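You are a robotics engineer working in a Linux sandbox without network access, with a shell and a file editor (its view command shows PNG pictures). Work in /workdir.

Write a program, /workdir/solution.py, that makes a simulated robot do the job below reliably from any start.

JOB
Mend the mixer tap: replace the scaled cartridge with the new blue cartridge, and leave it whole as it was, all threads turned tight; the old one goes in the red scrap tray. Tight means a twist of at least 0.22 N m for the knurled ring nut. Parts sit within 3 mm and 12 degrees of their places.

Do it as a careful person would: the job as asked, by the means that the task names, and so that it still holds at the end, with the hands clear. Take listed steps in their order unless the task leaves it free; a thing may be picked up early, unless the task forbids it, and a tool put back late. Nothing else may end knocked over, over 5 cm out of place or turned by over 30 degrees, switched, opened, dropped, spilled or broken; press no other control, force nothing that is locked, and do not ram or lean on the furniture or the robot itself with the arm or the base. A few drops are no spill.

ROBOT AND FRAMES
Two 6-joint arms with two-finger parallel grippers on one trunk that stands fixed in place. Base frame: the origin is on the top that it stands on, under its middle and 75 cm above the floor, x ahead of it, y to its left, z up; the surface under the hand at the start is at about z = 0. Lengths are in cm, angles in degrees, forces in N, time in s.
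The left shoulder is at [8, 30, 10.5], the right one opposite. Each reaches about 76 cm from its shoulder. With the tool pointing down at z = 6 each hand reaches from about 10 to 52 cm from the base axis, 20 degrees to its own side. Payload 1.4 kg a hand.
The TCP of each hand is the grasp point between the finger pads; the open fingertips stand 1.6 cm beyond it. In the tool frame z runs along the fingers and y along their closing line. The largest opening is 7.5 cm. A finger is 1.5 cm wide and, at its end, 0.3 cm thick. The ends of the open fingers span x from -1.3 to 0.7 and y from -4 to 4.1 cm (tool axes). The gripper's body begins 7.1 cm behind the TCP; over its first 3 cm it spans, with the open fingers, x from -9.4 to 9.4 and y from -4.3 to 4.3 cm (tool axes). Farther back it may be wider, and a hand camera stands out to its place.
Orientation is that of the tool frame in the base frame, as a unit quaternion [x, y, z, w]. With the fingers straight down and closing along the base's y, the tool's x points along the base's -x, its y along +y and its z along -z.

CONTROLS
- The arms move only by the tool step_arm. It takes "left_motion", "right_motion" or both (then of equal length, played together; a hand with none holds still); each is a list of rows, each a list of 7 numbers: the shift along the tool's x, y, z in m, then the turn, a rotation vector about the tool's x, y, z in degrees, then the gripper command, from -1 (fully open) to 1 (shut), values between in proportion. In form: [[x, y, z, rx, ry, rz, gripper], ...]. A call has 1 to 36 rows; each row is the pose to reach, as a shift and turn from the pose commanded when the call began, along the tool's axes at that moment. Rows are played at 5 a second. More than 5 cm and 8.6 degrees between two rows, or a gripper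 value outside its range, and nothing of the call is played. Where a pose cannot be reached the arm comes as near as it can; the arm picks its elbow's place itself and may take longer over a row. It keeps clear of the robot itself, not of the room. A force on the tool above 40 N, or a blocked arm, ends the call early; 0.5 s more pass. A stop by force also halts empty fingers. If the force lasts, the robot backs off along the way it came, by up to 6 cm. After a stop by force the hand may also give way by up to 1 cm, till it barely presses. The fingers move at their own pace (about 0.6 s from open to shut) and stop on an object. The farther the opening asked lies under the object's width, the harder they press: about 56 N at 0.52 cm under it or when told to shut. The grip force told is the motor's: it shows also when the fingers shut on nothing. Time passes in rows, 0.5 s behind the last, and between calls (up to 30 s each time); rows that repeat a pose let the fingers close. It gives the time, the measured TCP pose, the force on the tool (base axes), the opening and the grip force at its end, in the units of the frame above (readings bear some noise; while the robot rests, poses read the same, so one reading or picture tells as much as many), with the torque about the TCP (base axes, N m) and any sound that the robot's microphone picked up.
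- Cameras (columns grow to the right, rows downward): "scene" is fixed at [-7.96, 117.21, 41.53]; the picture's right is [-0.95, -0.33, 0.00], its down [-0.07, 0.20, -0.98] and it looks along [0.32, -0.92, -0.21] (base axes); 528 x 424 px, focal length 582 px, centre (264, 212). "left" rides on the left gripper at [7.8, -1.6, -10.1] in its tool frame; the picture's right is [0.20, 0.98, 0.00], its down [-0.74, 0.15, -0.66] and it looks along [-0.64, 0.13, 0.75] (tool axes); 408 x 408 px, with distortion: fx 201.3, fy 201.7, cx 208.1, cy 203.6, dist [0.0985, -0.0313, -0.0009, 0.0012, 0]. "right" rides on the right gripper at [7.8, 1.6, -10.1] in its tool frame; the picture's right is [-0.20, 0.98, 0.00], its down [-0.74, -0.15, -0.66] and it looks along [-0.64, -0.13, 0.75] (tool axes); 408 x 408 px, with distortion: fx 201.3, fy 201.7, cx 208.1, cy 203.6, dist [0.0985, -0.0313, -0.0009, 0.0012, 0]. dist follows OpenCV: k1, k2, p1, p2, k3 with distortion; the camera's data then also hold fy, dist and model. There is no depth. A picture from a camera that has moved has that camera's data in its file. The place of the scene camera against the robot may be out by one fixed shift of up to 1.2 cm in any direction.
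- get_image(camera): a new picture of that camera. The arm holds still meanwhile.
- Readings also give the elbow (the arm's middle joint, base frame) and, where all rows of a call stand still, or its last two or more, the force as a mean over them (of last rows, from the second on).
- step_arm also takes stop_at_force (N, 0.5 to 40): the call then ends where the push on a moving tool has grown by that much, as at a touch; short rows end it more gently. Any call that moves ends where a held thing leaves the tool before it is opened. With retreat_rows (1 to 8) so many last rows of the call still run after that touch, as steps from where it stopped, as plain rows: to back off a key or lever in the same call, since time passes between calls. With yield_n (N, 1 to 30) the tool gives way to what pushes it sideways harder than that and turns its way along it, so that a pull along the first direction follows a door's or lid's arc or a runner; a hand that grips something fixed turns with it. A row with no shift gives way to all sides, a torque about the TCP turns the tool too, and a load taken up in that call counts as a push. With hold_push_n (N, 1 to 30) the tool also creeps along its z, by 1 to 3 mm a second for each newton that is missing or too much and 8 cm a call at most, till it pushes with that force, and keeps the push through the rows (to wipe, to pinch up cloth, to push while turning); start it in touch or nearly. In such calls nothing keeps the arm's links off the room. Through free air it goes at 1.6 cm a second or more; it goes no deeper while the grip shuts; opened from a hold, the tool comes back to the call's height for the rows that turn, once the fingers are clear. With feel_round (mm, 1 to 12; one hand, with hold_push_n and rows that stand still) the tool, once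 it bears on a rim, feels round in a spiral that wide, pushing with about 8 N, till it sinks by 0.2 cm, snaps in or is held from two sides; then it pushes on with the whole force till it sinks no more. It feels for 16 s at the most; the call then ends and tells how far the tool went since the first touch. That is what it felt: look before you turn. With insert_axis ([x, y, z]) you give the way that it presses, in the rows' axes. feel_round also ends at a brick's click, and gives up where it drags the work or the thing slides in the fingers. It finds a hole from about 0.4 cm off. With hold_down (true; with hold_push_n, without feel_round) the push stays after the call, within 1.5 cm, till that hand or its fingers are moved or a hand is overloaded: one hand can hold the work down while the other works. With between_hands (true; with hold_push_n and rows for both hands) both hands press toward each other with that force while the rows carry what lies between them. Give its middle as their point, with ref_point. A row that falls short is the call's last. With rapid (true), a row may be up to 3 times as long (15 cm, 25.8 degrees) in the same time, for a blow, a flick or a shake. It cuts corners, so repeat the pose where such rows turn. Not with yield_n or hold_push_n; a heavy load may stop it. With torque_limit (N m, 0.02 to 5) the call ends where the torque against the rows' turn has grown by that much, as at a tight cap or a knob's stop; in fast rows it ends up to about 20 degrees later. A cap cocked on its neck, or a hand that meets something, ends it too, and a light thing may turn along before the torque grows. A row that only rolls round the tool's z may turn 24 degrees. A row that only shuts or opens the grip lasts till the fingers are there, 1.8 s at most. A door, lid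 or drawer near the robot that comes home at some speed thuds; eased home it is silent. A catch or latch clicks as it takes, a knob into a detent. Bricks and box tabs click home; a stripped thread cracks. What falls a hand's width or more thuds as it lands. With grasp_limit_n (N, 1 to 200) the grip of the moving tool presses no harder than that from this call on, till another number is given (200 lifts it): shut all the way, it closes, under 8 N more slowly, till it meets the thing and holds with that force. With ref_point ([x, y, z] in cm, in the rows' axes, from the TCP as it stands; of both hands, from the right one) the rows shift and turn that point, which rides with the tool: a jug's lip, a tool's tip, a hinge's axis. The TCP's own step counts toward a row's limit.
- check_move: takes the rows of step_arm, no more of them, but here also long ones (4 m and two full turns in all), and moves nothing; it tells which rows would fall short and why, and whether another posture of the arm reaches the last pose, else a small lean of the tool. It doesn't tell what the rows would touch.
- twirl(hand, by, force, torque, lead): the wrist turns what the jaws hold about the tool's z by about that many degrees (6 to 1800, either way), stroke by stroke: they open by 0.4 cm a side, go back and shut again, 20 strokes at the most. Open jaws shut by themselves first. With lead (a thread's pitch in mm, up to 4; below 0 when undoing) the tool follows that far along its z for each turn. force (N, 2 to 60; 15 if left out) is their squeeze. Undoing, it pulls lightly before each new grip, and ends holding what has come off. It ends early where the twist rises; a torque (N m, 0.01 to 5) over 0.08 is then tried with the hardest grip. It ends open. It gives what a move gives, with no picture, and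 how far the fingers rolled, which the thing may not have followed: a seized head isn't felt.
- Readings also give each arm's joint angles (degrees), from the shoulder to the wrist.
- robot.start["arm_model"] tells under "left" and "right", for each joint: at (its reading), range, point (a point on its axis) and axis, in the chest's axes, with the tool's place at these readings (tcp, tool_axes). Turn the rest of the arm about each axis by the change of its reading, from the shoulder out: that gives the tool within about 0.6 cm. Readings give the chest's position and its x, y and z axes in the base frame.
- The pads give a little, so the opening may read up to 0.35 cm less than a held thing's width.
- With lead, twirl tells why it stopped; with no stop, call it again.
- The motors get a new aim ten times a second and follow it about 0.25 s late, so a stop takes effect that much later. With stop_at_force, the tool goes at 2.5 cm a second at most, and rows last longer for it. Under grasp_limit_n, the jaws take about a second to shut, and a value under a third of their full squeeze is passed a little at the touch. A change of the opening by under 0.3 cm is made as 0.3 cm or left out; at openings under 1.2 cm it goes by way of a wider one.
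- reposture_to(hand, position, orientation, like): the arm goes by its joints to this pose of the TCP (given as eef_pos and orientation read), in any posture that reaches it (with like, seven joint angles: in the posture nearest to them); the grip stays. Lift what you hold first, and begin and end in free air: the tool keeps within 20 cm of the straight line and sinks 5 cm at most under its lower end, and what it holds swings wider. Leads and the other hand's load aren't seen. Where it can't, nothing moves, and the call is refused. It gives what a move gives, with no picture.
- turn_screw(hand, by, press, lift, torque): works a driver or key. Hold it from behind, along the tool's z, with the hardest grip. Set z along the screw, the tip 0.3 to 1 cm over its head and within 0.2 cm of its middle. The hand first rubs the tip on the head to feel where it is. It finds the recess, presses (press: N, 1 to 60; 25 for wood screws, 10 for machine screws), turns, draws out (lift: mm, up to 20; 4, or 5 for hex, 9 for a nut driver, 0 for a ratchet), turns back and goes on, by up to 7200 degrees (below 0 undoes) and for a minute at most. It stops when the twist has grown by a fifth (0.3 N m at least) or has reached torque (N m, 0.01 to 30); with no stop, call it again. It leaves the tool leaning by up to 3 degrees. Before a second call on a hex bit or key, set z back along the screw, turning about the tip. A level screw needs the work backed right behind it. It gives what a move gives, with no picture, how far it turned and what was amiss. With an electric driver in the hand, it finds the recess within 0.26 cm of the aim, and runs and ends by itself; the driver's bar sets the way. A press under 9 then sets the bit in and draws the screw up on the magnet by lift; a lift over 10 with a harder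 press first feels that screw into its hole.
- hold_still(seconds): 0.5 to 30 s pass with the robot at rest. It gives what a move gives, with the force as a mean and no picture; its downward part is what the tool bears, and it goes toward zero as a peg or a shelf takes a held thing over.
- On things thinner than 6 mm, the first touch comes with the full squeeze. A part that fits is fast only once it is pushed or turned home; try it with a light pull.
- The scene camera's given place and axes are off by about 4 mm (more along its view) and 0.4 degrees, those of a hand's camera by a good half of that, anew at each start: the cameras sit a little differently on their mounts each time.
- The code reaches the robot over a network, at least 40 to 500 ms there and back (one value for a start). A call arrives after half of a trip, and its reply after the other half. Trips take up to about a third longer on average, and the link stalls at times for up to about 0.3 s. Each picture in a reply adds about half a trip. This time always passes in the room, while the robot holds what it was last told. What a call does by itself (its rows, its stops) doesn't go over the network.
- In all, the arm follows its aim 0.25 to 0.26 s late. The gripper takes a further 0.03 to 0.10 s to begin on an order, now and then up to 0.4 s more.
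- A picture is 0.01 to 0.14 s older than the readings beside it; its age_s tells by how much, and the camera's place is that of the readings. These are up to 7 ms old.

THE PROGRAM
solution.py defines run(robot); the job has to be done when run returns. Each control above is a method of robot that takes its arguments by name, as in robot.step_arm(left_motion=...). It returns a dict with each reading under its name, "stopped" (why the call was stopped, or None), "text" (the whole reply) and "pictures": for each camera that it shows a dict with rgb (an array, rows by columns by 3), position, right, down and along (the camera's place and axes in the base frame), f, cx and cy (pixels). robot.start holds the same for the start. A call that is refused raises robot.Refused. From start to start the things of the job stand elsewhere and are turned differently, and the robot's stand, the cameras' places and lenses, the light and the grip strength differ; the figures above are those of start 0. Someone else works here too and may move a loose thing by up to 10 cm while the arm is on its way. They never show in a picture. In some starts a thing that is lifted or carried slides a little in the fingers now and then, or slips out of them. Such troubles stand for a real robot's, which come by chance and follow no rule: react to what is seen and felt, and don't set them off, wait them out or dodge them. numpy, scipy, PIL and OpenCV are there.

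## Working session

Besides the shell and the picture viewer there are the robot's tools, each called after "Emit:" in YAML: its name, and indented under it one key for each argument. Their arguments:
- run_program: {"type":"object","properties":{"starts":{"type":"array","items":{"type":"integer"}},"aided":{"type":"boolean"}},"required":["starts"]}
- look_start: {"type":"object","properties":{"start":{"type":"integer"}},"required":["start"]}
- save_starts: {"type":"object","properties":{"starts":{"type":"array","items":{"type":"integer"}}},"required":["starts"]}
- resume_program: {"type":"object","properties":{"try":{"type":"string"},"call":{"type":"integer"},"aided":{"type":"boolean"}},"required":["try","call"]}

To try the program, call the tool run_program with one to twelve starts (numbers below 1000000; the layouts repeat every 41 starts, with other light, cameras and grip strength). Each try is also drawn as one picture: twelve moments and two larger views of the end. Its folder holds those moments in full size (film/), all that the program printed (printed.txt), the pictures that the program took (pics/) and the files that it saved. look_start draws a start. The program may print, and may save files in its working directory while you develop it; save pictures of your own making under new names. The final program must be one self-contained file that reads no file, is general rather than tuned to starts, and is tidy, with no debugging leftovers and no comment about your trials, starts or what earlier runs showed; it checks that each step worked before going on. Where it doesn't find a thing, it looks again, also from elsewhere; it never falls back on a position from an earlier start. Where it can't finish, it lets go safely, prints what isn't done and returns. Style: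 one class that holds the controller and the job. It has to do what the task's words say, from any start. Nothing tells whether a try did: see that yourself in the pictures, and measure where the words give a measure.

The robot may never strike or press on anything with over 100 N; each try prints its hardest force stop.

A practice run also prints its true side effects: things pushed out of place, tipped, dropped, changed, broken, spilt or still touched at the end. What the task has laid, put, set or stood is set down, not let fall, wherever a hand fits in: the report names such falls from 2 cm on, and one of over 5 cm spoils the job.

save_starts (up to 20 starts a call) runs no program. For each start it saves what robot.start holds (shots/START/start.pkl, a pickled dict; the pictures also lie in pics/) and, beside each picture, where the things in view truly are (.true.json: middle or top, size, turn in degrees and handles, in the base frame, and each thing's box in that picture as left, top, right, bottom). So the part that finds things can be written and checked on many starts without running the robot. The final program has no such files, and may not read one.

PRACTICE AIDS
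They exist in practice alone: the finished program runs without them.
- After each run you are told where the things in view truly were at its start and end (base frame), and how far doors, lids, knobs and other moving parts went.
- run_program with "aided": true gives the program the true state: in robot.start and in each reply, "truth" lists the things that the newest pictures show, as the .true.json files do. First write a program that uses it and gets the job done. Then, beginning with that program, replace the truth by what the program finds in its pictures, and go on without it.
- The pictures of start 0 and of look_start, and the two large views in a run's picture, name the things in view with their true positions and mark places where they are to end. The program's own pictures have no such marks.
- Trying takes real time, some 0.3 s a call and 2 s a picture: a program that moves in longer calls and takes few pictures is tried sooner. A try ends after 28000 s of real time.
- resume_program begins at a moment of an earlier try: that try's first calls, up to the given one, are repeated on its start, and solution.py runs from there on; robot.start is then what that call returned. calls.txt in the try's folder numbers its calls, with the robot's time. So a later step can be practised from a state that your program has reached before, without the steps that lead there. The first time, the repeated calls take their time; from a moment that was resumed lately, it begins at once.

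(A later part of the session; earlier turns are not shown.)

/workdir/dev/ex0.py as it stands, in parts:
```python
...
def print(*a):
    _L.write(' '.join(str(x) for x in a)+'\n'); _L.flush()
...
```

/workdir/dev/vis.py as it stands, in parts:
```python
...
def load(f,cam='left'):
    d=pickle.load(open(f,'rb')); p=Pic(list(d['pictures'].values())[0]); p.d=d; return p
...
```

```bash
cd /workdir && cat dev/shapes0.py dev/ba3.py dev/kin.py
```

```text
def cart():
    s=0.45;z0,z1=5.4,6.85
    sq=[(-s,-s),(s,-s),(s,s),(-s,s)]
    return dict(rings=[[1.25,0,0],[1.25,0.5,0],[1.25,3.1,0],[0.8,3.1,0],[0.8,5.4,0]],walls=[[1.25,0,3.1],[0.8,3.1,5.4]],
      lines=[[(*sq[i],z1),(*sq[(i+1)%4],z1)] for i in range(4)]+[[(*sq[i],z0),(*sq[(i+1)%4],z0)] for i in range(4)]+[[(*sq[i],z0),(*sq[i],z1)] for i in range(4)],
      tubes=[(0,1.25,0,3.1),(0,0.8,0,5.4)],boxes=[(-s,s,-s,s,5,z1),(-.2,.2,-1.55,0,2.3,3.0)])
SH=dict(
 tap=dict(slabs=[[-8.5,8.5,-10.1,6.9,0.05,1.15]],rings=[[2.75,1.2,0],[2.3,8.5,0],[1.6,9.7,0],[1.3,9.7,0],[1.6,8.5,0]],walls=[[1.6,8.5,9.7]],
      tubes=[(0,2.25,0,8.5),(1.3,1.6,8.4,9.7)],boxes=[(-1.2,1.2,-10.7,-2.3,3,7.2)]),
 cartridge=cart(),
 nut=dict(rings=[[1.97,0,0],[1.97,1.37,0],[0.95,1.37,0],[0.95,1.0,0]],walls=[[1.97,0,1.37]],tubes=[(1.65,1.97,0,1.37),(0.95,1.97,1.0,1.37)]),
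 dome=dict(rings=[[2.3,0,0],[2.3,2.25,0.7],[0.97,2.25,0],[0.97,1.9,0]],walls=[[2.3,0,1.5]],tubes=[(2.05,2.3,0,1.5),(0.97,2.1,1.5,2.0),(0.97,1.7,1.9,2.25)]),
 collar=dict(rings=[[1.32,0,0],[1.32,0.9,0],[0.95,0.9,0],[0.95,0,0]],walls=[[1.32,0,0.9]],tubes=[(0.95,1.32,0,0.9)]),
 lever=dict(rings=[[1.9,0,0],[1.6,2.42,0]],walls=[[1.9,0,1.6]],lines=[[(-1,-1.7,2.2),(-1,-7.1,2.2)],[(-.7,-7.5,2.2),(.7,-7.5,2.2)],[(1,-7.1,2.2),(1,-1.7,2.2)]],
      tubes=[(0,1.9,0,1.6),(0,1.6,0,2.42)],boxes=[(-1,1,-7.5,0,1.7,2.2)]))
SEAT=dict(tap=0,cartridge=6.7,nut=8.77,dome=8.52,collar=10.78,lever=12.0)
import sys,glob,pickle,copy; sys.path[:0]=['dev','src']
from geo import *
from shapes0 import *
import vis
np.set_printoptions(suppress=True,precision=2,linewidth=200)
def mkpic(f,hand='left'):
    d=pickle.load(open(f,'rb')); c=d['pictures'][hand]; rd=d['reading']
    p=SimpleNamespace(rgb=c['rgb'],focal=np.array([c['f'],c['fy']]),centre=np.array([c['cx'],c['cy']]),dist=np.array(c['dist']),opening=rd[hand+'_grip_width'],name=f.split('/')[-1][:-4],rd=rd)
    p.pose=frame(c['position'],Rotation.from_matrix(np.array([c['right'],c['down'],c['along']]).T).as_matrix())
    p.tool=frame(rd[hand+'_eef_pos'],Rotation.from_quat(rd[hand+'_orientation']).as_matrix())
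    p.tone=np.sqrt(c['rgb'].astype(np.float32)+8)
    return p
def model(pic,pose,parts,others=()):
    own=[(SH[n],pose@frame([0,0,z])) for n,z in parts]; out=[]
    for k,(sh,P) in enumerate(own):
        pt,tn,nr,idx=outline(sh,carry(inv(P),pic.pose[:3,3]))
        v=visible(pic,carry(P,pt),own,others)
        out.append((pt[v]+[0,0,parts[k][1]],tn[v],nr[v],idx[v]+1000*k))
    return [np.concatenate(c) for c in zip(*out)]
def measure(pic,pose,pt,tn,w):
    px=project(pic,carry(pose,pt)); t=project(pic,carry(pose,pt+0.01*tn))-px; t/=np.linalg.norm(t,axis=1)[:,None]+1e-9; n=t@[[0,1],[-1,0]]
    s,g,_=edge_profiles(pic,px,n,int(np.ceil(w))+1)
    a,b,c=g[:,:-2],g[:,1:-1],g[:,2:]; s=s[1:-1]
    off=s+0.25*(a-c)/np.minimum(a-2*b+c,-1e-4)
    sc=np.where((b>=a)&(b>c),b*b/(b*b+0.5**2)*np.sqrt(b)*np.exp(-0.5*(s/(0.6*w))**2),0)
    k=sc.argmax(1); i=np.arange(len(k)); b=b[i,k]
    wt=np.where(sc[i,k]>0,b*b/(b*b+0.6**2),0)
    return px+np.clip(off[i,k],-w-1,w+1)[:,None]*n,n,wt
def jac(pic,pose,pt,n,piv):
    f=lambda x:(project(pic,carry(pose@frame(piv)@nudge(x),pt-piv))*n).sum(1)
    b=f(np.zeros(6)); return np.array([(f(e*0.01)-b)/0.01 for e in np.eye(6)]).T
def fit(pic,pose,parts,ws,sig,piv,others=()):
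    piv=np.array(piv,float); P0=pose; x=np.zeros(6); sig=np.array(sig,float)
    for w in ws:
        pt,tn,nr,idx=model(pic,pose,parts,others); q,n,wt=measure(pic,pose,pt,tn,w); J=jac(pic,pose,pt,n,piv); sg=max(0.3,w/5)
        e0=((q-project(pic,carry(pose,pt)))*n).sum(1); dx=np.zeros(6)
        for it in range(6):
            e=e0-J@dx; W=wt/(1+(e/sg/1.5)**2)**2/sg**2/6
            A=(J.T*W)@J; dx=np.linalg.solve(A+np.diag(sig**-2),(J.T*W)@e0-x/sig**2)
        x+=dx; pose=P0@frame(piv)@nudge(x)@frame(-piv)
    return pose,SimpleNamespace(pt=pt,tn=tn,nr=nr,idx=idx,q=q,n=n,wt=wt,J=J,e=e0-J@dx,W=W,A=A)
def draw(pic,pose,o,c=None,h=60,sc=4,gam=0.7):
    px=project(pic,carry(pose,o.pt)); im=(255*(pic.rgb/255.)**gam).astype(np.uint8)
    c=np.clip(np.round(project(pic,carry(pose,[c]))[0]).astype(int),h,408-h)
    im=cv2.resize(im[c[1]-h:c[1]+h,c[0]-h:c[0]+h],None,fx=sc,fy=sc,interpolation=cv2.INTER_CUBIC)
    for u,w,e in zip(px,o.wt,o.e): cv2.circle(im,tuple((((u-c+h+.5)*sc-.5)).round().astype(int)),1,(0,255,0) if w>0.3 and abs(e)<0.7 else (255,0,255),-1)
    im=np.ascontiguousarray(im[::-1,::-1]); cv2.putText(im,pic.name,(3,12),0,0.45,(255,255,0),1); return im
def sheet(ims,cols,out='dev/a.png'):
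    ims=ims+[ims[0]*0]*(-len(ims)%cols); cv2.imwrite(out,np.vstack([np.hstack(ims[i:i+cols]) for i in range(0,len(ims),cols)])[...,::-1])
ALL=['tap','cartridge','nut','dome','collar','lever']
def dataset():
    D=[]
    for pat,k in [('004_start0/tap*',6),('005_start0/nolev*',5),('005_start0/c[01]',5),('005_start0/nocol*',4),('005_start0/d[01]',4),('005_start0/nodom*',3),('008_start0/nonut*',2),('008_start0/o[01]',2),('008_start0/empty*',1)]:
        for f in sorted(glob.glob('runs/'+pat+'.pkl')):
            if 'tap07' in f: continue
            p=mkpic(f); v=vis.load(f)
            M=vis.fit_plate(v,inv(v.T)@frame([32.9,14.8,0],turn([0,-2.3,0])@turn([-1,0,0])@turn([0,0,-66])),np.array([8.5,-10.05,6.9,1.1,0.05]),(20,12,6,3))[0]
            D.append([p,p.pose@M,[(n,SEAT[n]) for n in ALL[:k]]])
    return D
if __name__=='__main__':
    D=dataset()
    for d in D: d[1],o=fit(d[0],d[1],d[2],(5,4,3,2,1.5),[.5,.5,.5,2,2,2],[0,0,5]); d.append(o)
    pickle.dump(D,open('dev/D.pkl','wb'))
    sheet([draw(d[0],d[1],d[3],[0,0,7.5 if d[0].name[0]!='t' else 10],h=55) for d in D if d[0].name in('tap02','tap06','nolev2','d0','nodom2','nonut2','empty0','empty4')],4)
import numpy as np, pickle
from scipy.spatial.transform import Rotation as Rot
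class Kin:
    def __init__(s,m,chest=(0,0,10.5)):
        idx=[0,1,3,4,5,6]
        s.at=np.array(m['at'])[idx]; s.rng=np.array(m['range'])[idx]
        s.pt=np.array(m['point'])[idx]+chest; s.ax=np.array(m['axis'])[idx]; s.ax/=np.linalg.norm(s.ax,axis=1)[:,None]
        s.tcp=np.array(m['tcp'])+chest; s.R=Rot.from_matrix(np.array(m['tool_axes']).T).as_matrix()
    def fk(s,q):
        R=np.eye(3); t=np.zeros(3); A=[];P=[]
        for i in range(6):
            A.append(R@s.ax[i]); P.append(R@s.pt[i]+t)
            r=Rot.from_rotvec(s.ax[i]*np.radians(q[i]-s.at[i])).as_matrix()
            t=t+R@(s.pt[i]-r@s.pt[i]); R=R@r
        p=R@s.tcp+t
        A=np.array(A);P=np.array(P)
        return p,R@s.R,np.vstack([np.cross(A,p-P).T,A.T]),P
    def ik(s,p,R,q=None):
        q=s.at.copy() if q is None else q.copy()
        for i in range(60):
            a,B,J,_=s.fk(q)
            e=np.r_[p-a,Rot.from_matrix(R@B.T).as_rotvec()]
            if np.abs(e).max()<1e-4: break
            d=np.degrees(np.linalg.solve(J,e)); q+=d*min(1,20/np.abs(d).max())
        return q
if __name__=='__main__':
    d=pickle.load(open('shots/0/start.pkl','rb'))
    k=Kin(d['arm_model']['left'])
    DOWN=np.diag([-1.,1,-1])
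    for tilt in [0,3,5,10,20,30,45]:
        out=[]
        for r in [18,22,26,28,30,32,34,36,38,42]:
            zm=None
            for z in np.arange(2,45,0.1):
                q=k.ik(np.array([6+r,30,z]),Rot.from_euler('y',-tilt,degrees=True).as_matrix()@DOWN,None if zm is None else q)
                if q[3]>88: break
                zm=z
            out.append(f'{r}:{zm:.1f}')
        print(tilt,out)
    print(k.ik(np.array([22,-3,10.]),DOWN),k.ik(np.array([32,15.8,10.]),DOWN))
    print(k.fk(np.array([0.4, 24.2, 67.5, 86.1, 89.5, 0.7]))[0])
```

```bash
cd /workdir && cat dev/lib1.py dev/ex0.py dev/mk.sh dev/mont.py; cat dev/vis.py
```

```text
import numpy as np, pickle
from scipy.spatial.transform import Rotation as Rot
DOWN=np.diag([-1.,1,-1])
def Rz(a): return Rot.from_euler('z',a,degrees=True).as_matrix()
def Ry(a): return Rot.from_euler('y',a,degrees=True).as_matrix()
def Rx(a): return Rot.from_euler('x',a,degrees=True).as_matrix()
def rv(R): return Rot.from_matrix(R).as_rotvec(degrees=True)
def vr(w): return Rot.from_rotvec(w,degrees=True).as_matrix()
class Kin:
    def __init__(s,m,chest=(0,0,10.5)):
        idx=[0,1,3,4,5,6]
        s.at=np.array(m['at'])[idx]; s.rng=np.array(m['range'])[idx]
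        s.pt=np.array(m['point'])[idx]+chest; s.ax=np.array(m['axis'])[idx]; s.ax/=np.linalg.norm(s.ax,axis=1)[:,None]
        s.tcp=np.array(m['tcp'])+chest; s.R=Rot.from_matrix(np.array(m['tool_axes']).T).as_matrix()
    def fk(s,q):
        R=np.eye(3); t=np.zeros(3); A=[];P=[]
        for i in range(6):
            A.append(R@s.ax[i]); P.append(R@s.pt[i]+t)
            r=Rot.from_rotvec(s.ax[i]*np.radians(q[i]-s.at[i])).as_matrix()
            t=t+R@(s.pt[i]-r@s.pt[i]); R=R@r
        p=R@s.tcp+t
        A=np.array(A);P=np.array(P)
        return p,R@s.R,np.vstack([np.cross(A,p-P).T,A.T]),P
    def ik(s,p,R,q=None):
        q=s.at.copy() if q is None else q.copy()
        for i in range(60):
            a,B,J,_=s.fk(q)
            e=np.r_[p-a,Rot.from_matrix(R@B.T).as_rotvec()]
            if np.abs(e).max()<1e-4: break
            d=np.degrees(np.linalg.solve(J,e)); q+=d*min(1,20/np.abs(d).max())
        return q
class Arm:
    def __init__(s,robot,h='left'):
        s.r=robot; s.h=h; s.last=robot.start; s.log=[]
        s.g=-1
        s.k=Kin(pickle.loads(MODEL)[h]) if 'arm_model' not in robot.start else Kin(robot.start['arm_model'][h])
        s.p,s.R=s.pose(); s.base=np.array([6,30 if h=='left' else -30,0.])
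    def pose(s):
        return np.array(s.last[s.h+'_eef_pos']),Rot.from_quat(s.last[s.h+'_orientation']).as_matrix()
    def ori(s,p,az,lean=0):
        d=np.array(p)-s.base; a=np.degrees(np.arctan2(d[1],d[0]))
        return Rz(a)@Ry(-lean)@Rz(az-a)@DOWN
    def ok(s,p,R):
        q=s.k.ik(np.array(p,float),R,np.array(s.last[s.h+'_joint angles'])[[0,1,3,4,5,6]])
        return np.all(q>s.k.rng[:,0]+0.3) and np.all(q<s.k.rng[:,1]-0.3) and np.linalg.norm(s.k.fk(q)[0]-p)<0.01
    def fit(s,p,az,lean=0):
        while not s.ok(p,s.ori(p,az,lean)) and lean<70: lean+=1
        return s.ori(p,az,lean)
    def go(s,p,R=None,g=None,step=3.0,hold=1,quiet=False,**kw):
        R=s.R if R is None else R
        g=s.g if g is None else g
        d=s.R.T@(np.array(p,float)-s.p); w=rv(s.R.T@R)
        n=int(max(1,np.ceil(np.linalg.norm(d)/step),np.ceil(np.linalg.norm(w)/8)))
        rows=[[*(d*k/n/100),*(w*k/n),g] for k in range(1,n+1)]
        rows+=[rows[-1]]*hold
        s.last=s.r.step_arm(**{s.h+'_motion':[[float(x) for x in r] for r in rows]},**kw)
        s.p,s.R,s.g=np.array(p,float),R,g
        s.after('go',quiet,bool(kw))
        return s.last
    def after(s,what,quiet=False,resync=False):
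        q,Q=s.pose(); L=s.last
        s.log.append((s.p,s.R,q,Q,L[s.h+'_joint angles'],L[s.h+'_contact_force'],L[s.h+'_torque']))
        extra=[l for l in L['text'].split('\n') if not l.startswith(('left_','right_','chest','time','left joints','right joints'))]
        if not quiet or extra: print(what,L['time'],np.round(s.p,2),'err',np.round(q-s.p,2),np.round(rv(Q@s.R.T),1),'F',L[s.h+'_contact_force'],'T',L[s.h+'_torque'],'w',L[s.h+'_grip_width'],L[s.h+'_gripper_force'],extra)
        if 'commanded pose is now' in L['text'] or 'out of reach' in L['text']: s.p,s.R=q,Q
    def settle(s,p,R,n=3,**kw):
        s.go(p,R,quiet=True,**kw)
        for i in range(n):
            q,Q=s.pose()
            if np.linalg.norm(q-p)<0.06 and np.linalg.norm(rv(Q@R.T))<0.4: break
            s.go(s.p+0.8*(p-q),vr(0.8*rv(R@Q.T))@s.R,quiet=True)
        q,Q=s.pose(); print('settled',np.round(p,2),np.round(q-p,2),np.round(rv(Q@R.T),1))
    def snap(s,name,cam=None):
        r=s.r.get_image(camera=cam or s.h)
        r=dict(r); r['cmd']=(s.p,s.R); r['reading']={k:v for k,v in s.last.items() if k!='pictures'}
        pickle.dump(r,open(name+'.pkl','wb'))
        return r
def things(r):
    t=r['truth']
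    if isinstance(t,dict): t=t['things']
    return {x['name']:x for x in t if 'centre' in x}
np.set_printoptions(suppress=True,precision=2,linewidth=200)
G=np.array([8.5,-10.05,6.9,1.1,0.05])
class Ex(Arm):
    def look(s,name,ws=(20,12,6,3,2.5)):
        r=s.snap(name); p=Pic(r['pictures']['left'])
        M,o,res=fit_plate(p,inv(p.T)@s.E,G,ws); s.E=p.T@M
        print('look',name,len(o[0]),s.E[:3,3],rv(s.E[:3,:3]))
        s.tr(r)
        return r
    def tr(s,r):
        print('   ','; '.join(f"{n[:9]} {t['centre']} y{t['yaw']} t{t['tilt']}" for n,t in things(r).items() if 'board' not in n and 'tray' not in n and 'leaf' not in n))
    def at(s,z,az,x=0,y=0):
        H=s.E@T(Rz(90+az))@T(DOWN,[x,y,z]); return H[:3,3],H[:3,:3]
    def lean(s,p,R,extra=0):
        d=p-s.base; ax=np.array([d[1],-d[0],0]); ax/=np.linalg.norm(ax)
        for k in range(70):
            if s.ok(p,vr(ax*k)@R): break
        return vr(ax*(k+extra))@R
    def to(s,z,az,x=0,y=0,extra=0,settle=0,**kw):
        p,R=s.at(z,az,x,y); R=s.lean(p,R,extra)
        if settle: s.settle(p,R,settle,**kw)
        else: s.go(p,R,**kw)
    def grip(s,g,n=4,**kw): s.go(s.p,s.R,g=g,hold=n,**kw)
    def views(s,name,z=17):
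        for i,(az,x,zz) in enumerate([(0,-1,z),(-45,0,z-1),(-90,0,z-1),(-120,-2,z),(-60,-4,z-2),(0,-4,z-2)]):
            s.to(zz,az,x,quiet=True); s.snap(f'{name}{i}')
        s.to(z,0,quiet=True)
    def park(s,xy,h,name):
        p=np.array([*xy,14.]); s.go([*xy,17.],s.fit([*xy,17.],0,0),quiet=True); s.go([*xy,1.1+h+1.2],vr([-1,-2,0])@DOWN); s.snap(name+'_hov')
        for k in range(4): s.go(s.p-[0,0,0.5])
        s.grip(-1); s.go(s.p+[0,0,4]); s.tr(s.snap(name+'_put')); s.go([*xy,17.],s.fit([*xy,17.],0,0),quiet=True)
def W(w): return float(np.clip(1-2*w/7.5,-1,1))
_L=open('log.txt','w')
def print(*a):
    _L.write(' '.join(str(x) for x in a)+'\n'); _L.flush()
def put(a,xy,h,name,R=None):
    R=vr([-1,-2,0])@DOWN if R is None else R
    a.go([*xy,17.],a.fit([*xy,17.],0,0),quiet=True); a.go([*xy,h+1.5],R,quiet=True); a.snap(name+'_hov')
    for k in range(10):
        a.go(a.p-[0,0,0.3],quiet=True)
        if a.last['left_contact_force'][2]>6.5: break
    a.after('touch'); a.go(a.p+[0,0,0.3]); a.grip(W(a.last['left_grip_width']+1.2)); a.go(a.p+[0,0,4]); a.tr(a.snap(name+'_put')); a.go([*xy,17.],a.fit([*xy,17.],0,0),g=-1,quiet=True)
#!/bin/bash
# mk.sh body.py : builds an exploratory solution.py
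cd /workdir
python3 - <<'P' > solution.py
import pickle
m=pickle.load(open('shots/0/start.pkl','rb'))['arm_model']
print('MODEL=',repr(pickle.dumps(m)))
P
cat dev/lib1.py >> solution.py; grep -v '^from lib1' dev/vis.py >> solution.py; cat dev/ex0.py $1 >> solution.py
import sys,pickle,numpy as np,cv2
from PIL import Image
# usage: mont.py out cols scale rot180 files...
out,cols,sc,rot=sys.argv[1],int(sys.argv[2]),float(sys.argv[3]),int(sys.argv[4])
ims=[]
for f in sys.argv[5:]:
    crop=None
    if ':' in f:
        f,c=f.split(':'); crop=[int(x) for x in c.split(',')]
    if f.endswith('.pkl'):
        d=pickle.load(open(f,'rb')); im=list(d['pictures'].values())[0]['rgb'] if 'pictures' in d else d['rgb']
    else: im=np.array(Image.open(f).convert('RGB'))
    if crop: im=im[crop[1]:crop[3],crop[0]:crop[2]]
    if rot: im=im[::-1,::-1]
    im=cv2.resize(np.ascontiguousarray(im),None,fx=sc,fy=sc,interpolation=cv2.INTER_CUBIC if sc>1 else cv2.INTER_AREA)
    im=np.ascontiguousarray(im)
    cv2.putText(im,f.split('/')[-1][:-4],(3,12),0,0.45,(255,255,0),1)
    ims.append(im)
h=max(i.shape[0] for i in ims); w=max(i.shape[1] for i in ims)
M=np.zeros((h*((len(ims)+cols-1)//cols),w*cols,3),np.uint8)
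for i,im in enumerate(ims): M[(i//cols)*h:(i//cols)*h+im.shape[0],(i%cols)*w:(i%cols)*w+im.shape[1]]=im
Image.fromarray(M).save(out)
import numpy as np, cv2, pickle
from scipy.spatial.transform import Rotation as Rot
from scipy.optimize import least_squares
from lib1 import *
def T(R=None,p=(0,0,0)):
    M=np.eye(4); M[:3,:3]=np.eye(3) if R is None else R; M[:3,3]=p; return M
def inv(M): return T(M[:3,:3].T,-M[:3,:3].T@M[:3,3])
def app(M,P): return np.asarray(P,float)@M[:3,:3].T+M[:3,3]
def D(x): return T(vr(x[3:6]),x[:3])
class Pic:
    def __init__(s,d):
        s.rgb=d['rgb']; s.f=np.array([d['f'],d.get('fy',d['f'])]); s.c=np.array([d['cx'],d['cy']]); s.dist=np.array(d.get('dist',np.zeros(5)),float)
        s.T=T(Rot.from_matrix(np.array([d['right'],d['down'],d['along']]).T).as_matrix(),d['position'])
        s.im=s.rgb.astype(np.float32)
        b=cv2.GaussianBlur(s.im,(0,0),1.0)+4
        s.u=np.log(b[...,2]/b[...,0]); s.lum=s.im.mean(2)
    def px(s,C):
        x=C[...,0]/C[...,2]; y=C[...,1]/C[...,2]; r=np.minimum(x*x+y*y,2.2); k1,k2,p1,p2,k3=s.dist
        g=1+r*(k1+r*(k2+r*k3))
        return np.stack([x*g+2*p1*x*y+p2*(r+2*x*x),y*g+p1*(r+2*y*y)+2*p2*x*y],-1)*s.f+s.c
    def ray(s,uv):
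        K=np.array([[s.f[0],0,s.c[0]],[0,s.f[1],s.c[1]],[0,0,1]])
        n=cv2.undistortPoints(np.asarray(uv,float).reshape(-1,1,2),K,s.dist).reshape(-1,2)
        return np.c_[n,np.ones(len(n))]
def samp(im,uv): return cv2.remap(im,uv[...,0].astype(np.float32),uv[...,1].astype(np.float32),cv2.INTER_LINEAR,borderMode=cv2.BORDER_REPLICATE)
def load(f,cam='left'):
    d=pickle.load(open(f,'rb')); p=Pic(list(d['pictures'].values())[0]); p.d=d; return p
def plate_pts(M,g,n=40):
    # M: object->camera ; g: x half, y0, y1, top z, bottom z
    hx,y0,y1,zt,zb=g[:5]; eye=inv(M)[:3,3]
    cs=np.array([[-hx,y0],[hx,y0],[hx,y1],[-hx,y1]]); P=[];Tn=[];N=[]
    for i in range(4):
        a,b=cs[i],cs[(i+1)%4]; t=(b-a)/np.linalg.norm(b-a); o=np.array([t[1],-t[0]])
        z=zb if (eye[:2]-a)@o>0 else zt
        for k in np.linspace(0.04,0.96,n): P.append([*(a+k*(b-a)),z]); Tn.append([*t,0]); N.append([*o,0])
    return np.array(P),np.array(Tn),np.array(N)
def normals(p,M,P,Tn,N):
    uv=p.px(app(M,P)); t=p.px(app(M,P+0.01*Tn))-uv; t/=np.linalg.norm(t,axis=1)[:,None]
    n=np.c_[t[:,1],-t[:,0]]; n*=np.sign(((p.px(app(M,P+0.01*N))-uv)*n).sum(1))[:,None]
    return uv,n,t
def plate_edges(p,M,g,w):
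    P,Tn,N=plate_pts(M,g); uv,n,t=normals(p,M,P,Tn,N)
    s=np.arange(-w-4,w+4.01,0.5); G=uv[:,None]+s[None,:,None]*n[:,None]
    L=sum(samp(p.lum,G+k*t[:,None]) for k in(-1,0,1))/3; U=samp(p.u,G)
    gr=np.zeros_like(L); gr[:,1:-1]=L[:,2:]-L[:,:-2]
    sc=gr.copy(); sc[:,:8]=0; sc[:,-8:]=0
    sc*=(np.roll(U,6,1)>0.28)&(np.roll(U,-6,1)<0.18)&(np.roll(L,-6,1)>np.roll(L,6,1)*1.1)
    k=np.clip(sc.argmax(1),1,len(s)-2); i=np.arange(len(k))
    a,b,c=gr[i,k-1],gr[i,k],gr[i,k+1]
    off=s[k]+0.5*np.clip(0.5*(a-c)/np.minimum(a-2*b+c,-1e-3),-1,1)
    q=uv+off[:,None]*n
    ok=(sc[i,k]>3)&(q.min(1)>3)&(q.max(1)<404)
    return i[ok],q[ok],n[ok]
def fit_plate(p,M,g,ws=(30,20,12,6,3,2.5)):
    M0=M.copy(); x=np.zeros(6); H=T(None,[0,0,13.]); Hi=inv(H)
    for w in ws:
        i,q,n=plate_edges(p,M,g,w); P=plate_pts(M,g)[0][i]
        sg=max(0.4,w/4)
        def f(x):
            e=((p.px(app(H@D(x)@Hi@M0,P))-q)*n).sum(1)/sg
            return np.r_[np.sign(e)*np.sqrt(np.log1p(e*e))*0.5,x/[1,1,1,4,4,4]]
        r=least_squares(f,x); x=r.x; M=H@D(x)@Hi@M0
    return M,(i,q,n),r.fun[:-6]
def blobs(p,kind):
    b=p.im+4
    f=np.log(b[...,0]/np.maximum(b[...,1],b[...,2])) if kind=='r' else np.log(b[...,2]/np.maximum(b[...,0],b[...,1]))
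    n,l,st,c=cv2.connectedComponentsWithStats((f>0.5).astype(np.uint8))
    return c[1:][st[1:,4]>8]
```

```bash
cd /workdir && python3 dev/ba3.py && ls runs/00[4-8]_start0 | head -250 | tr '\n' ' '; cat start0/pics/000_left.true.json 2>/dev/null | head -50; ls shots/0 shots/0/pics
```

```text
runs/004_start0: calls.txt film film.png j0_017.pkl j0_024.pkl j0_029.pkl j0_031.pkl j1_032.pkl j1_039.pkl j1_044.pkl j1_046.pkl j2_047.pkl j2_054.pkl j2_059.pkl j2_061.pkl j3_062.pkl j3_069.pkl j3_074.pkl j3_076.pkl j4_077.pkl j4_084.pkl j4_089.pkl j4_091.pkl j5_092.pkl j5_099.pkl j5_104.pkl j5_106.pkl log.pkl pics printed.txt solution.py tap00.pkl tap01.pkl tap02.pkl tap03.pkl tap04.pkl tap05.pkl tap06.pkl tap07.pkl tap08.pkl tap09.pkl tap10.pkl tap11.pkl tap12.pkl tap13.pkl tap14.pkl  runs/005_start0: E.pkl c0.pkl c1.pkl calls.txt col_g.pkl col_hov.pkl col_put.pkl col_up.pkl col_up2.pkl d0.pkl d1.pkl dom_g.pkl dom_hov.pkl dom_put.pkl dom_up.pkl dom_up2.pkl film film.png l0.pkl l1.pkl l2.pkl lev_g.pkl lev_hov.pkl lev_put.pkl lev_up.pkl lev_up2.pkl nocol0.pkl nocol1.pkl nocol2.pkl nocol3.pkl nocol4.pkl nocol5.pkl nodom0.pkl nodom1.pkl nodom2.pkl nodom3.pkl nodom4.pkl nodom5.pkl nolev0.pkl nolev1.pkl nolev2.pkl nolev3.pkl nolev4.pkl nolev5.pkl pics printed.txt solution.py  runs/006_start0: calls.txt film film.png log.txt n0.pkl n1.pkl pics printed.txt solution.py tw0.pkl tw1.pkl tw2.pkl  runs/007_start0: calls.txt ext0.pkl ext1.pkl ext2.pkl ext3.pkl ext4.pkl film film.png fin00.pkl fin15.pkl fin30.pkl fin45.pkl fin60.pkl fin75.pkl log.txt pics printed.txt rfin15.pkl rfin45.pkl rfin75.pkl solution.py  runs/008_start0: blue0.pkl blue1.pkl blue2.pkl blue3.pkl blue4.pkl blue5.pkl blue6.pkl calls.txt empty0.pkl empty1.pkl empty2.pkl empty3.pkl empty4.pkl empty5.pkl film film.png log.txt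 n0.pkl nonut0.pkl nonut1.pkl nonut2.pkl nonut3.pkl nonut4.pkl nonut5.pkl nut_hov.pkl nut_put.pkl nut_up0.pkl nut_up1.pkl nut_up2.pkl o0.pkl o1.pkl old_g.pkl old_hov.pkl old_put.pkl old_up.pkl old_up2.pkl pics printed.txt s0a.pkl s0b.pkl s10a.pkl s10b.pkl s1a.pkl s1b.pkl s2a.pkl s2b.pkl s3a.pkl s3b.pkl s4a.pkl s4b.pkl s5a.pkl s5b.pkl s6a.pkl s6b.pkl s7a.pkl s7b.pkl s8a.pkl s8b.pkl s9a.pkl s9b.pkl solution.py shots/0:
pics
start.pkl

shots/0/pics:
000_left.json
000_left.png
000_left.true.json
000_right.json
000_right.png
000_right.true.json
000_scene.json
000_scene.png
000_scene.true.json
```

View /workdir/start0/pics/000_left.png

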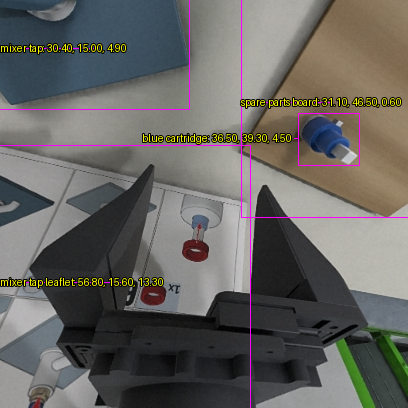

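View /workdir/start0/pics/000_scene.png

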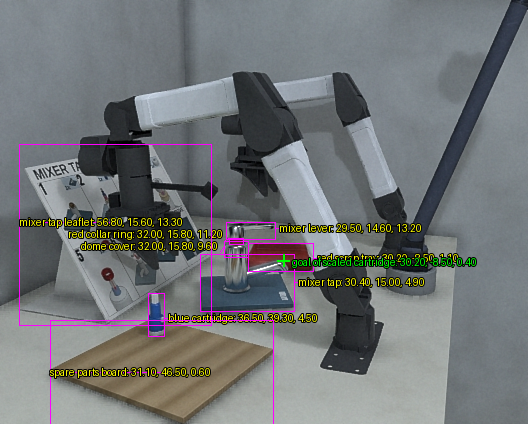

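View /workdir/dev/a.png

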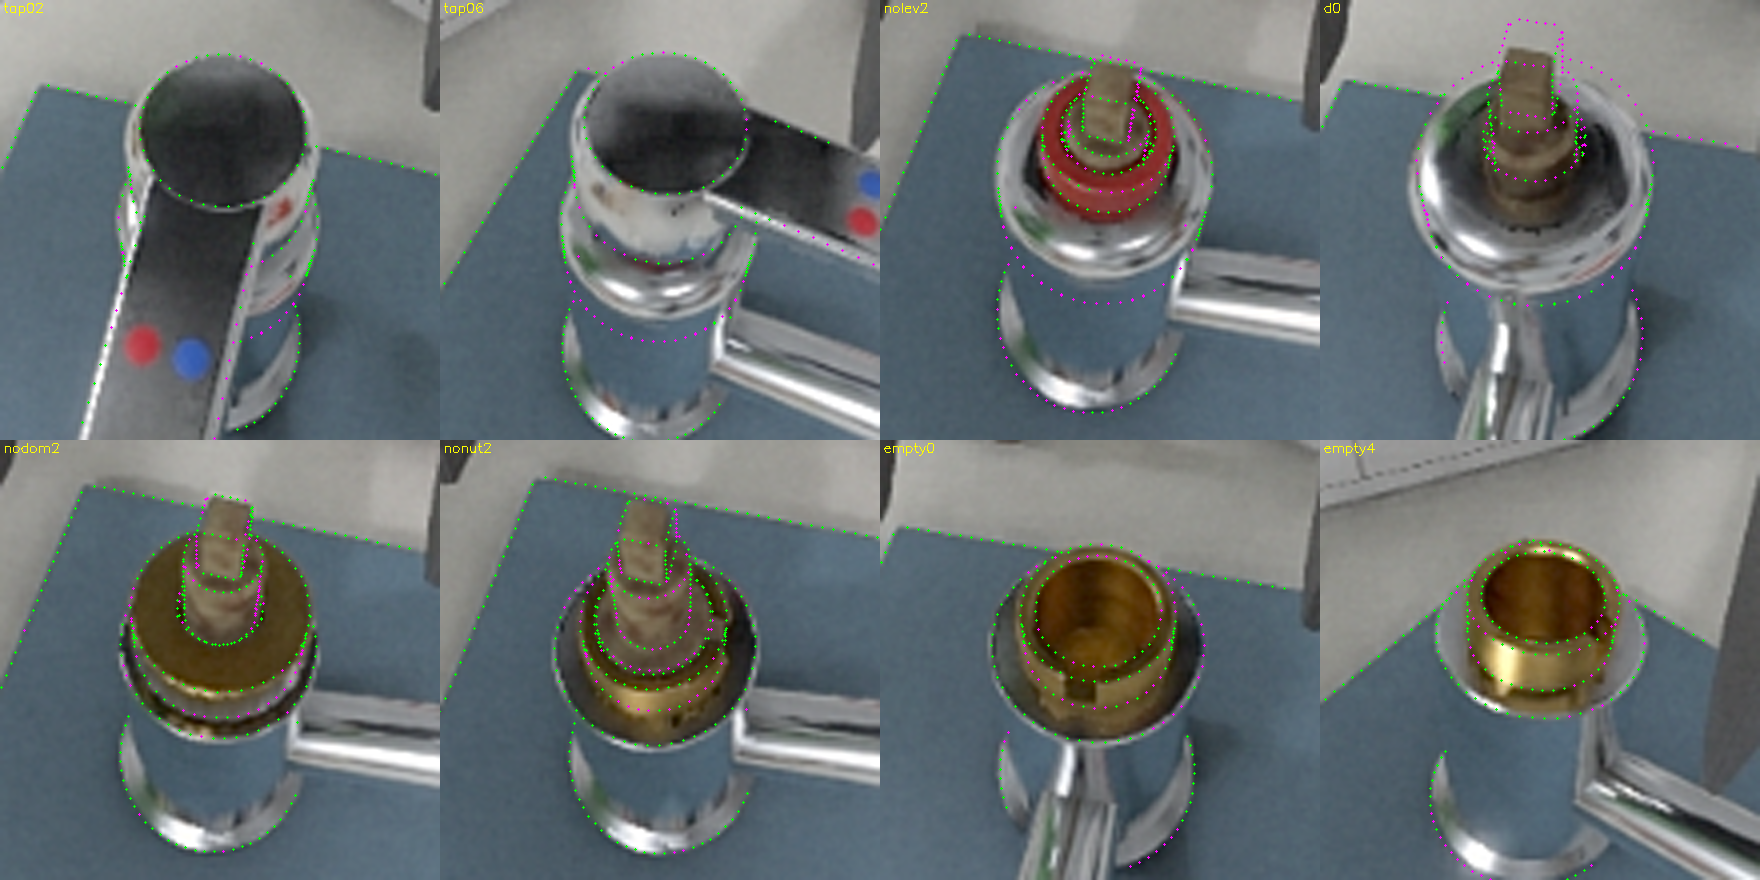

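```bash
cd /workdir && python3 - <<'P'
import json
for f in ['shots/0/pics/000_scene.true.json']:
    d=json.load(open(f))
    for t in (d['things'] if isinstance(d,dict) else d): print(t)
import pickle
for n in ['008_start0/nonut0','008_start0/nut_put','008_start0/old_put','008_start0/blue0','005_start0/lev_put','005_start0/col_put','005_start0/dom_put','005_start0/nodom0']:
    d=pickle.load(open('runs/'+n+'.pkl','rb'))
    t=d['truth']; t=t['things'] if isinstance(t,dict) else t
    print(n)
    for x in t:
        if 'leaflet' in x['name'] or 'tray' in x['name']: continue
        print('   ',{k:v for k,v in x.items() if k not in('box',)})
P
python3 dev/mont.py dev/a.png 6 1.6 1 $(for n in 005_start0/lev_g 005_start0/lev_up 005_start0/lev_put 005_start0/col_g 005_start0/col_up 005_start0/col_put 005_start0/dom_g 005_start0/dom_up 005_start0/dom_put 008_start0/s0a 008_start0/nut_up0 008_start0/nut_put 008_start0/old_g 008_start0/old_up 008_start0/old_put 008_start0/blue1 008_start0/blue3 008_start0/blue5; do echo runs/$n.pkl:110,50,310,250; done)
```

```text
{'name': 'mixer tap', 'centre': [30.4, 15.0, 4.9], 'size': [17.0, 17.4, 9.7], 'yaw': -64.0, 'tilt': 0, 'foot_top_z': [0.0, 9.7], 'box': [200, 254, 294, 311]}
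{'name': 'blue cartridge', 'centre': [36.5, 39.3, 4.5], 'size': [2.5, 2.8, 6.8], 'yaw': -102.0, 'tilt': 0, 'foot_top_z': [1.1, 8.0], 'box': [148, 293, 164, 336]}
{'name': 'red collar ring', 'centre': [32.0, 15.8, 11.2], 'size': [2.6, 2.7, 0.9], 'yaw': -64.0, 'tilt': 0, 'foot_top_z': [10.8, 11.7], 'box': [229, 238, 243, 244]}
{'name': 'dome cover', 'centre': [32.0, 15.8, 9.6], 'size': [4.6, 4.6, 2.2], 'yaw': -64.0, 'tilt': 0, 'foot_top_z': [8.5, 10.8], 'box': [224, 241, 248, 257]}
{'name': 'mixer lever', 'centre': [29.5, 14.6, 13.2], 'size': [3.8, 9.4, 2.4], 'yaw': -64.0, 'tilt': 0, 'foot_top_z': [12.0, 14.4], 'box': [226, 222, 275, 239]}
{'name': 'red scrap tray', 'top': [30.2, -8.5, 0.4], 'size': [14.2, 14.2], 'yaw': -78.0}
{'name': 'mixer tap leaflet', 'centre': [56.8, 15.6, 13.3], 'size': [42.0, 19.3, 26.5], 'yaw': -91.0, 'tilt': 0, 'foot_top_z': [0.0, 26.5], 'box': [19, 144, 211, 325]}
{'name': 'spare parts board', 'centre': [31.1, 46.5, 0.6], 'size': [22.0, 24.0, 1.1], 'yaw': -102.0, 'tilt': 0, 'foot_top_z': [0.0, 1.1], 'box': [50, 320, 273, 424]}
{'name': 'red scrap tray', 'centre': [30.2, -8.5, 1.1], 'size': [15.0, 15.0, 2.2], 'yaw': -78.0, 'tilt': 0, 'foot_top_z': [0.0, 2.2], 'box': [248, 243, 313, 271]}
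008_start0/nonut0
    {'name': 'mixer tap', 'centre': [30.5, 15.0, 4.9], 'size': [17.0, 17.4, 9.7], 'yaw': -64.0, 'tilt': 0, 'foot_top_z': [0.0, 9.7]}
    {'name': 'blue cartridge', 'centre': [36.8, 37.1, 4.5], 'size': [2.5, 2.8, 6.8], 'yaw': -90.0, 'tilt': 0, 'foot_top_z': [1.1, 8.0]}
    {'name': 'red collar ring', 'centre': [33.4, 46.0, 1.6], 'size': [2.6, 2.7, 0.9], 'yaw': -89.0, 'tilt': 0, 'foot_top_z': [1.1, 2.0]}
    {'name': 'knurled ring nut', 'centre': [23.4, 36.5, 1.6], 'size': [3.9, 4.0, 1.4], 'yaw': -73.0, 'tilt': 32, 'foot_top_z': [-0.3, 3.6]}
    {'name': 'dome cover', 'centre': [24.5, 43.9, 2.2], 'size': [4.6, 4.6, 2.2], 'yaw': -88.0, 'tilt': 0, 'foot_top_z': [1.1, 3.4]}
    {'name': 'mixer lever', 'centre': [25.9, 51.4, 2.3], 'size': [3.8, 9.4, 2.4], 'yaw': -90.0, 'tilt': 0, 'foot_top_z': [1.1, 3.6]}
    {'name': 'scaled cartridge', 'centre': [31.9, 15.7, 10.1], 'size': [2.5, 2.8, 6.8], 'yaw': -64.0, 'tilt': 1, 'foot_top_z': [6.7, 13.6]}
    {'name': 'spare parts board', 'centre': [31.1, 46.5, 0.6], 'size': [22.0, 24.0, 1.1], 'yaw': -102.0, 'tilt': 0, 'foot_top_z': [0.0, 1.1]}
008_start0/nut_put
    {'name': 'mixer tap', 'centre': [30.5, 15.0, 4.9], 'size': [17.0, 17.4, 9.7], 'yaw': -64.0, 'tilt': 0, 'foot_top_z': [0.0, 9.7]}
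    {'name': 'blue cartridge', 'centre': [36.8, 37.1, 4.5], 'size': [2.5, 2.8, 6.8], 'yaw': -90.0, 'tilt': 0, 'foot_top_z': [1.1, 8.0]}
    {'name': 'red collar ring', 'centre': [33.4, 46.0, 1.6], 'size': [2.6, 2.7, 0.9], 'yaw': -89.0, 'tilt': 0, 'foot_top_z': [1.1, 2.0]}
    {'name': 'knurled ring nut', 'centre': [23.4, 36.5, 1.6], 'size': [3.9, 4.0, 1.4], 'yaw': -73.0, 'tilt': 32, 'foot_top_z': [-0.3, 3.6]}
    {'name': 'dome cover', 'centre': [24.5, 43.9, 2.2], 'size': [4.6, 4.6, 2.2], 'yaw': -88.0, 'tilt': 0, 'foot_top_z': [1.1, 3.4]}
    {'name': 'mixer lever', 'centre': [25.9, 51.4, 2.3], 'size': [3.8, 9.4, 2.4], 'yaw': -90.0, 'tilt': 0, 'foot_top_z': [1.1, 3.6]}
    {'name': 'scaled cartridge', 'centre': [31.9, 15.7, 10.1], 'size': [2.5, 2.8, 6.8], 'yaw': -64.0, 'tilt': 1, 'foot_top_z': [6.7, 13.6]}
    {'name': 'spare parts board', 'centre': [31.1, 46.5, 0.6], 'size': [22.0, 24.0, 1.1], 'yaw': -102.0, 'tilt': 0, 'foot_top_z': [0.0, 1.1]}
008_start0/old_put
    {'name': 'mixer tap', 'centre': [30.5, 15.0, 4.9], 'size': [17.0, 17.4, 9.7], 'yaw': -64.0, 'tilt': 0, 'foot_top_z': [0.0, 9.7]}
    {'name': 'blue cartridge', 'centre': [36.8, 37.1, 4.5], 'size': [2.5, 2.8, 6.8], 'yaw': -90.0, 'tilt': 0, 'foot_top_z': [1.1, 8.0]}
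    {'name': 'red collar ring', 'centre': [33.4, 46.0, 1.6], 'size': [2.6, 2.7, 0.9], 'yaw': -89.0, 'tilt': 0, 'foot_top_z': [1.1, 2.0]}
    {'name': 'knurled ring nut', 'centre': [23.4, 36.5, 1.6], 'size': [3.9, 4.0, 1.4], 'yaw': -73.0, 'tilt': 32, 'foot_top_z': [-0.3, 3.6]}
    {'name': 'dome cover', 'centre': [24.5, 43.9, 2.2], 'size': [4.6, 4.6, 2.2], 'yaw': -88.0, 'tilt': 0, 'foot_top_z': [1.1, 3.4]}
    {'name': 'mixer lever', 'centre': [25.9, 51.4, 2.3], 'size': [3.8, 9.4, 2.4], 'yaw': -90.0, 'tilt': 0, 'foot_top_z': [1.1, 3.6]}
    {'name': 'scaled cartridge', 'centre': [41.4, 27.1, 3.4], 'size': [2.5, 2.8, 6.8], 'yaw': -88.0, 'tilt': 0, 'foot_top_z': [0.0, 6.9]}
    {'name': 'spare parts board', 'centre': [31.1, 46.5, 0.6], 'size': [22.0, 24.0, 1.1], 'yaw': -102.0, 'tilt': 0, 'foot_top_z': [0.0, 1.1]}
008_start0/blue0
    {'name': 'mixer tap', 'centre': [30.5, 15.0, 4.9], 'size': [17.0, 17.4, 9.7], 'yaw': -64.0, 'tilt': 0, 'foot_top_z': [0.0, 9.7]}
    {'name': 'blue cartridge', 'centre': [36.8, 37.1, 4.5], 'size': [2.5, 2.8, 6.8], 'yaw': -90.0, 'tilt': 0, 'foot_top_z': [1.1, 8.0]}
    {'name': 'red collar ring', 'centre': [33.4, 46.0, 1.6], 'size': [2.6, 2.7, 0.9], 'yaw': -89.0, 'tilt': 0, 'foot_top_z': [1.1, 2.0]}
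    {'name': 'knurled ring nut', 'centre': [23.4, 36.5, 1.6], 'size': [3.9, 4.0, 1.4], 'yaw': -73.0, 'tilt': 32, 'foot_top_z': [-0.3, 3.6]}
    {'name': 'dome cover', 'centre': [24.5, 43.9, 2.2], 'size': [4.6, 4.6, 2.2], 'yaw': -88.0, 'tilt': 0, 'foot_top_z': [1.1, 3.4]}
    {'name': 'mixer lever', 'centre': [25.9, 51.4, 2.3], 'size': [3.8, 9.4, 2.4], 'yaw': -90.0, 'tilt': 0, 'foot_top_z': [1.1, 3.6]}
    {'name': 'scaled cartridge', 'centre': [41.4, 27.1, 3.4], 'size': [2.5, 2.8, 6.8], 'yaw': -88.0, 'tilt': 0, 'foot_top_z': [0.0, 6.9]}
    {'name': 'spare parts board', 'centre': [31.1, 46.5, 0.6], 'size': [22.0, 24.0, 1.1], 'yaw': -102.0, 'tilt': 0, 'foot_top_z': [0.0, 1.1]}
005_start0/lev_put
    {'name': 'mixer tap', 'centre': [30.5, 15.0, 4.9], 'size': [17.0, 17.4, 9.7], 'yaw': -64.0, 'tilt': 0, 'foot_top_z': [0.0, 9.7]}
    {'name': 'blue cartridge', 'centre': [36.5, 39.3, 4.5], 'size': [2.5, 2.8, 6.8], 'yaw': -102.0, 'tilt': 0, 'foot_top_z': [1.1, 8.0]}
    {'name': 'red collar ring', 'centre': [32.0, 15.7, 11.2], 'size': [2.6, 2.7, 0.9], 'yaw': -64.0, 'tilt': 0, 'foot_top_z': [10.8, 11.7]}
    {'name': 'dome cover', 'centre': [32.0, 15.8, 9.6], 'size': [4.6, 4.6, 2.2], 'yaw': -64.0, 'tilt': 0, 'foot_top_z': [8.5, 10.8]}
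    {'name': 'mixer lever', 'centre': [25.9, 51.4, 2.3], 'size': [3.8, 9.4, 2.4], 'yaw': -90.0, 'tilt': 0, 'foot_top_z': [1.1, 3.6]}
    {'name': 'spare parts board', 'centre': [31.1, 46.5, 0.6], 'size': [22.0, 24.0, 1.1], 'yaw': -102.0, 'tilt': 0, 'foot_top_z': [0.0, 1.1]}
005_start0/col_put
    {'name': 'mixer tap', 'centre': [30.5, 15.0, 4.9], 'size': [17.0, 17.4, 9.7], 'yaw': -64.0, 'tilt': 0, 'foot_top_z': [0.0, 9.7]}
    {'name': 'blue cartridge', 'centre': [36.8, 37.1, 4.5], 'size': [2.5, 2.8, 6.8], 'yaw': -90.0, 'tilt': 0, 'foot_top_z': [1.1, 8.0]}
    {'name': 'red collar ring', 'centre': [33.4, 46.0, 1.6], 'size': [2.6, 2.7, 0.9], 'yaw': -89.0, 'tilt': 0, 'foot_top_z': [1.1, 2.0]}
    {'name': 'dome cover', 'centre': [32.0, 15.8, 9.6], 'size': [4.6, 4.6, 2.2], 'yaw': -64.0, 'tilt': 0, 'foot_top_z': [8.5, 10.8]}
    {'name': 'mixer lever', 'centre': [25.9, 51.4, 2.3], 'size': [3.8, 9.4, 2.4], 'yaw': -90.0, 'tilt': 0, 'foot_top_z': [1.1, 3.6]}
    {'name': 'spare parts board', 'centre': [31.1, 46.5, 0.6], 'size': [22.0, 24.0, 1.1], 'yaw': -102.0, 'tilt': 0, 'foot_top_z': [0.0, 1.1]}
005_start0/dom_put
    {'name': 'mixer tap', 'centre': [30.5, 15.0, 4.9], 'size': [17.0, 17.4, 9.7], 'yaw': -64.0, 'tilt': 0, 'foot_top_z': [0.0, 9.7]}
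    {'name': 'blue cartridge', 'centre': [36.8, 37.1, 4.5], 'size': [2.5, 2.8, 6.8], 'yaw': -90.0, 'tilt': 0, 'foot_top_z': [1.1, 8.0]}
    {'name': 'red collar ring', 'centre': [33.4, 46.0, 1.6], 'size': [2.6, 2.7, 0.9], 'yaw': -89.0, 'tilt': 0, 'foot_top_z': [1.1, 2.0]}
    {'name': 'dome cover', 'centre': [24.5, 43.9, 2.2], 'size': [4.6, 4.6, 2.2], 'yaw': -88.0, 'tilt': 0, 'foot_top_z': [1.1, 3.4]}
    {'name': 'mixer lever', 'centre': [25.9, 51.4, 2.3], 'size': [3.8, 9.4, 2.4], 'yaw': -90.0, 'tilt': 0, 'foot_top_z': [1.1, 3.6]}
    {'name': 'spare parts board', 'centre': [31.1, 46.5, 0.6], 'size': [22.0, 24.0, 1.1], 'yaw': -102.0, 'tilt': 0, 'foot_top_z': [0.0, 1.1]}
005_start0/nodom0
    {'name': 'mixer tap', 'centre': [30.5, 15.0, 4.9], 'size': [17.0, 17.4, 9.7], 'yaw': -64.0, 'tilt': 0, 'foot_top_z': [0.0, 9.7]}
    {'name': 'blue cartridge', 'centre': [36.8, 37.1, 4.5], 'size': [2.5, 2.8, 6.8], 'yaw': -90.0, 'tilt': 0, 'foot_top_z': [1.1, 8.0]}
    {'name': 'red collar ring', 'centre': [33.4, 46.0, 1.6], 'size': [2.6, 2.7, 0.9], 'yaw': -89.0, 'tilt': 0, 'foot_top_z': [1.1, 2.0]}
    {'name': 'knurled ring nut', 'centre': [32.0, 15.8, 9.5], 'size': [3.9, 4.0, 1.4], 'yaw': -64.0, 'tilt': 0, 'foot_top_z': [8.8, 10.1]}
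    {'name': 'dome cover', 'centre': [24.5, 43.9, 2.2], 'size': [4.6, 4.6, 2.2], 'yaw': -88.0, 'tilt': 0, 'foot_top_z': [1.1, 3.4]}
    {'name': 'mixer lever', 'centre': [25.9, 51.4, 2.3], 'size': [3.8, 9.4, 2.4], 'yaw': -90.0, 'tilt': 0, 'foot_top_z': [1.1, 3.6]}
    {'name': 'scaled cartridge', 'centre': [31.8, 15.7, 10.1], 'size': [2.5, 2.8, 6.8], 'yaw': -64.0, 'tilt': 0, 'foot_top_z': [6.7, 13.5]}
    {'name': 'spare parts board', 'centre': [31.1, 46.5, 0.6], 'size': [22.0, 24.0, 1.1], 'yaw': -102.0, 'tilt': 0, 'foot_top_z': [0.0, 1.1]}
```

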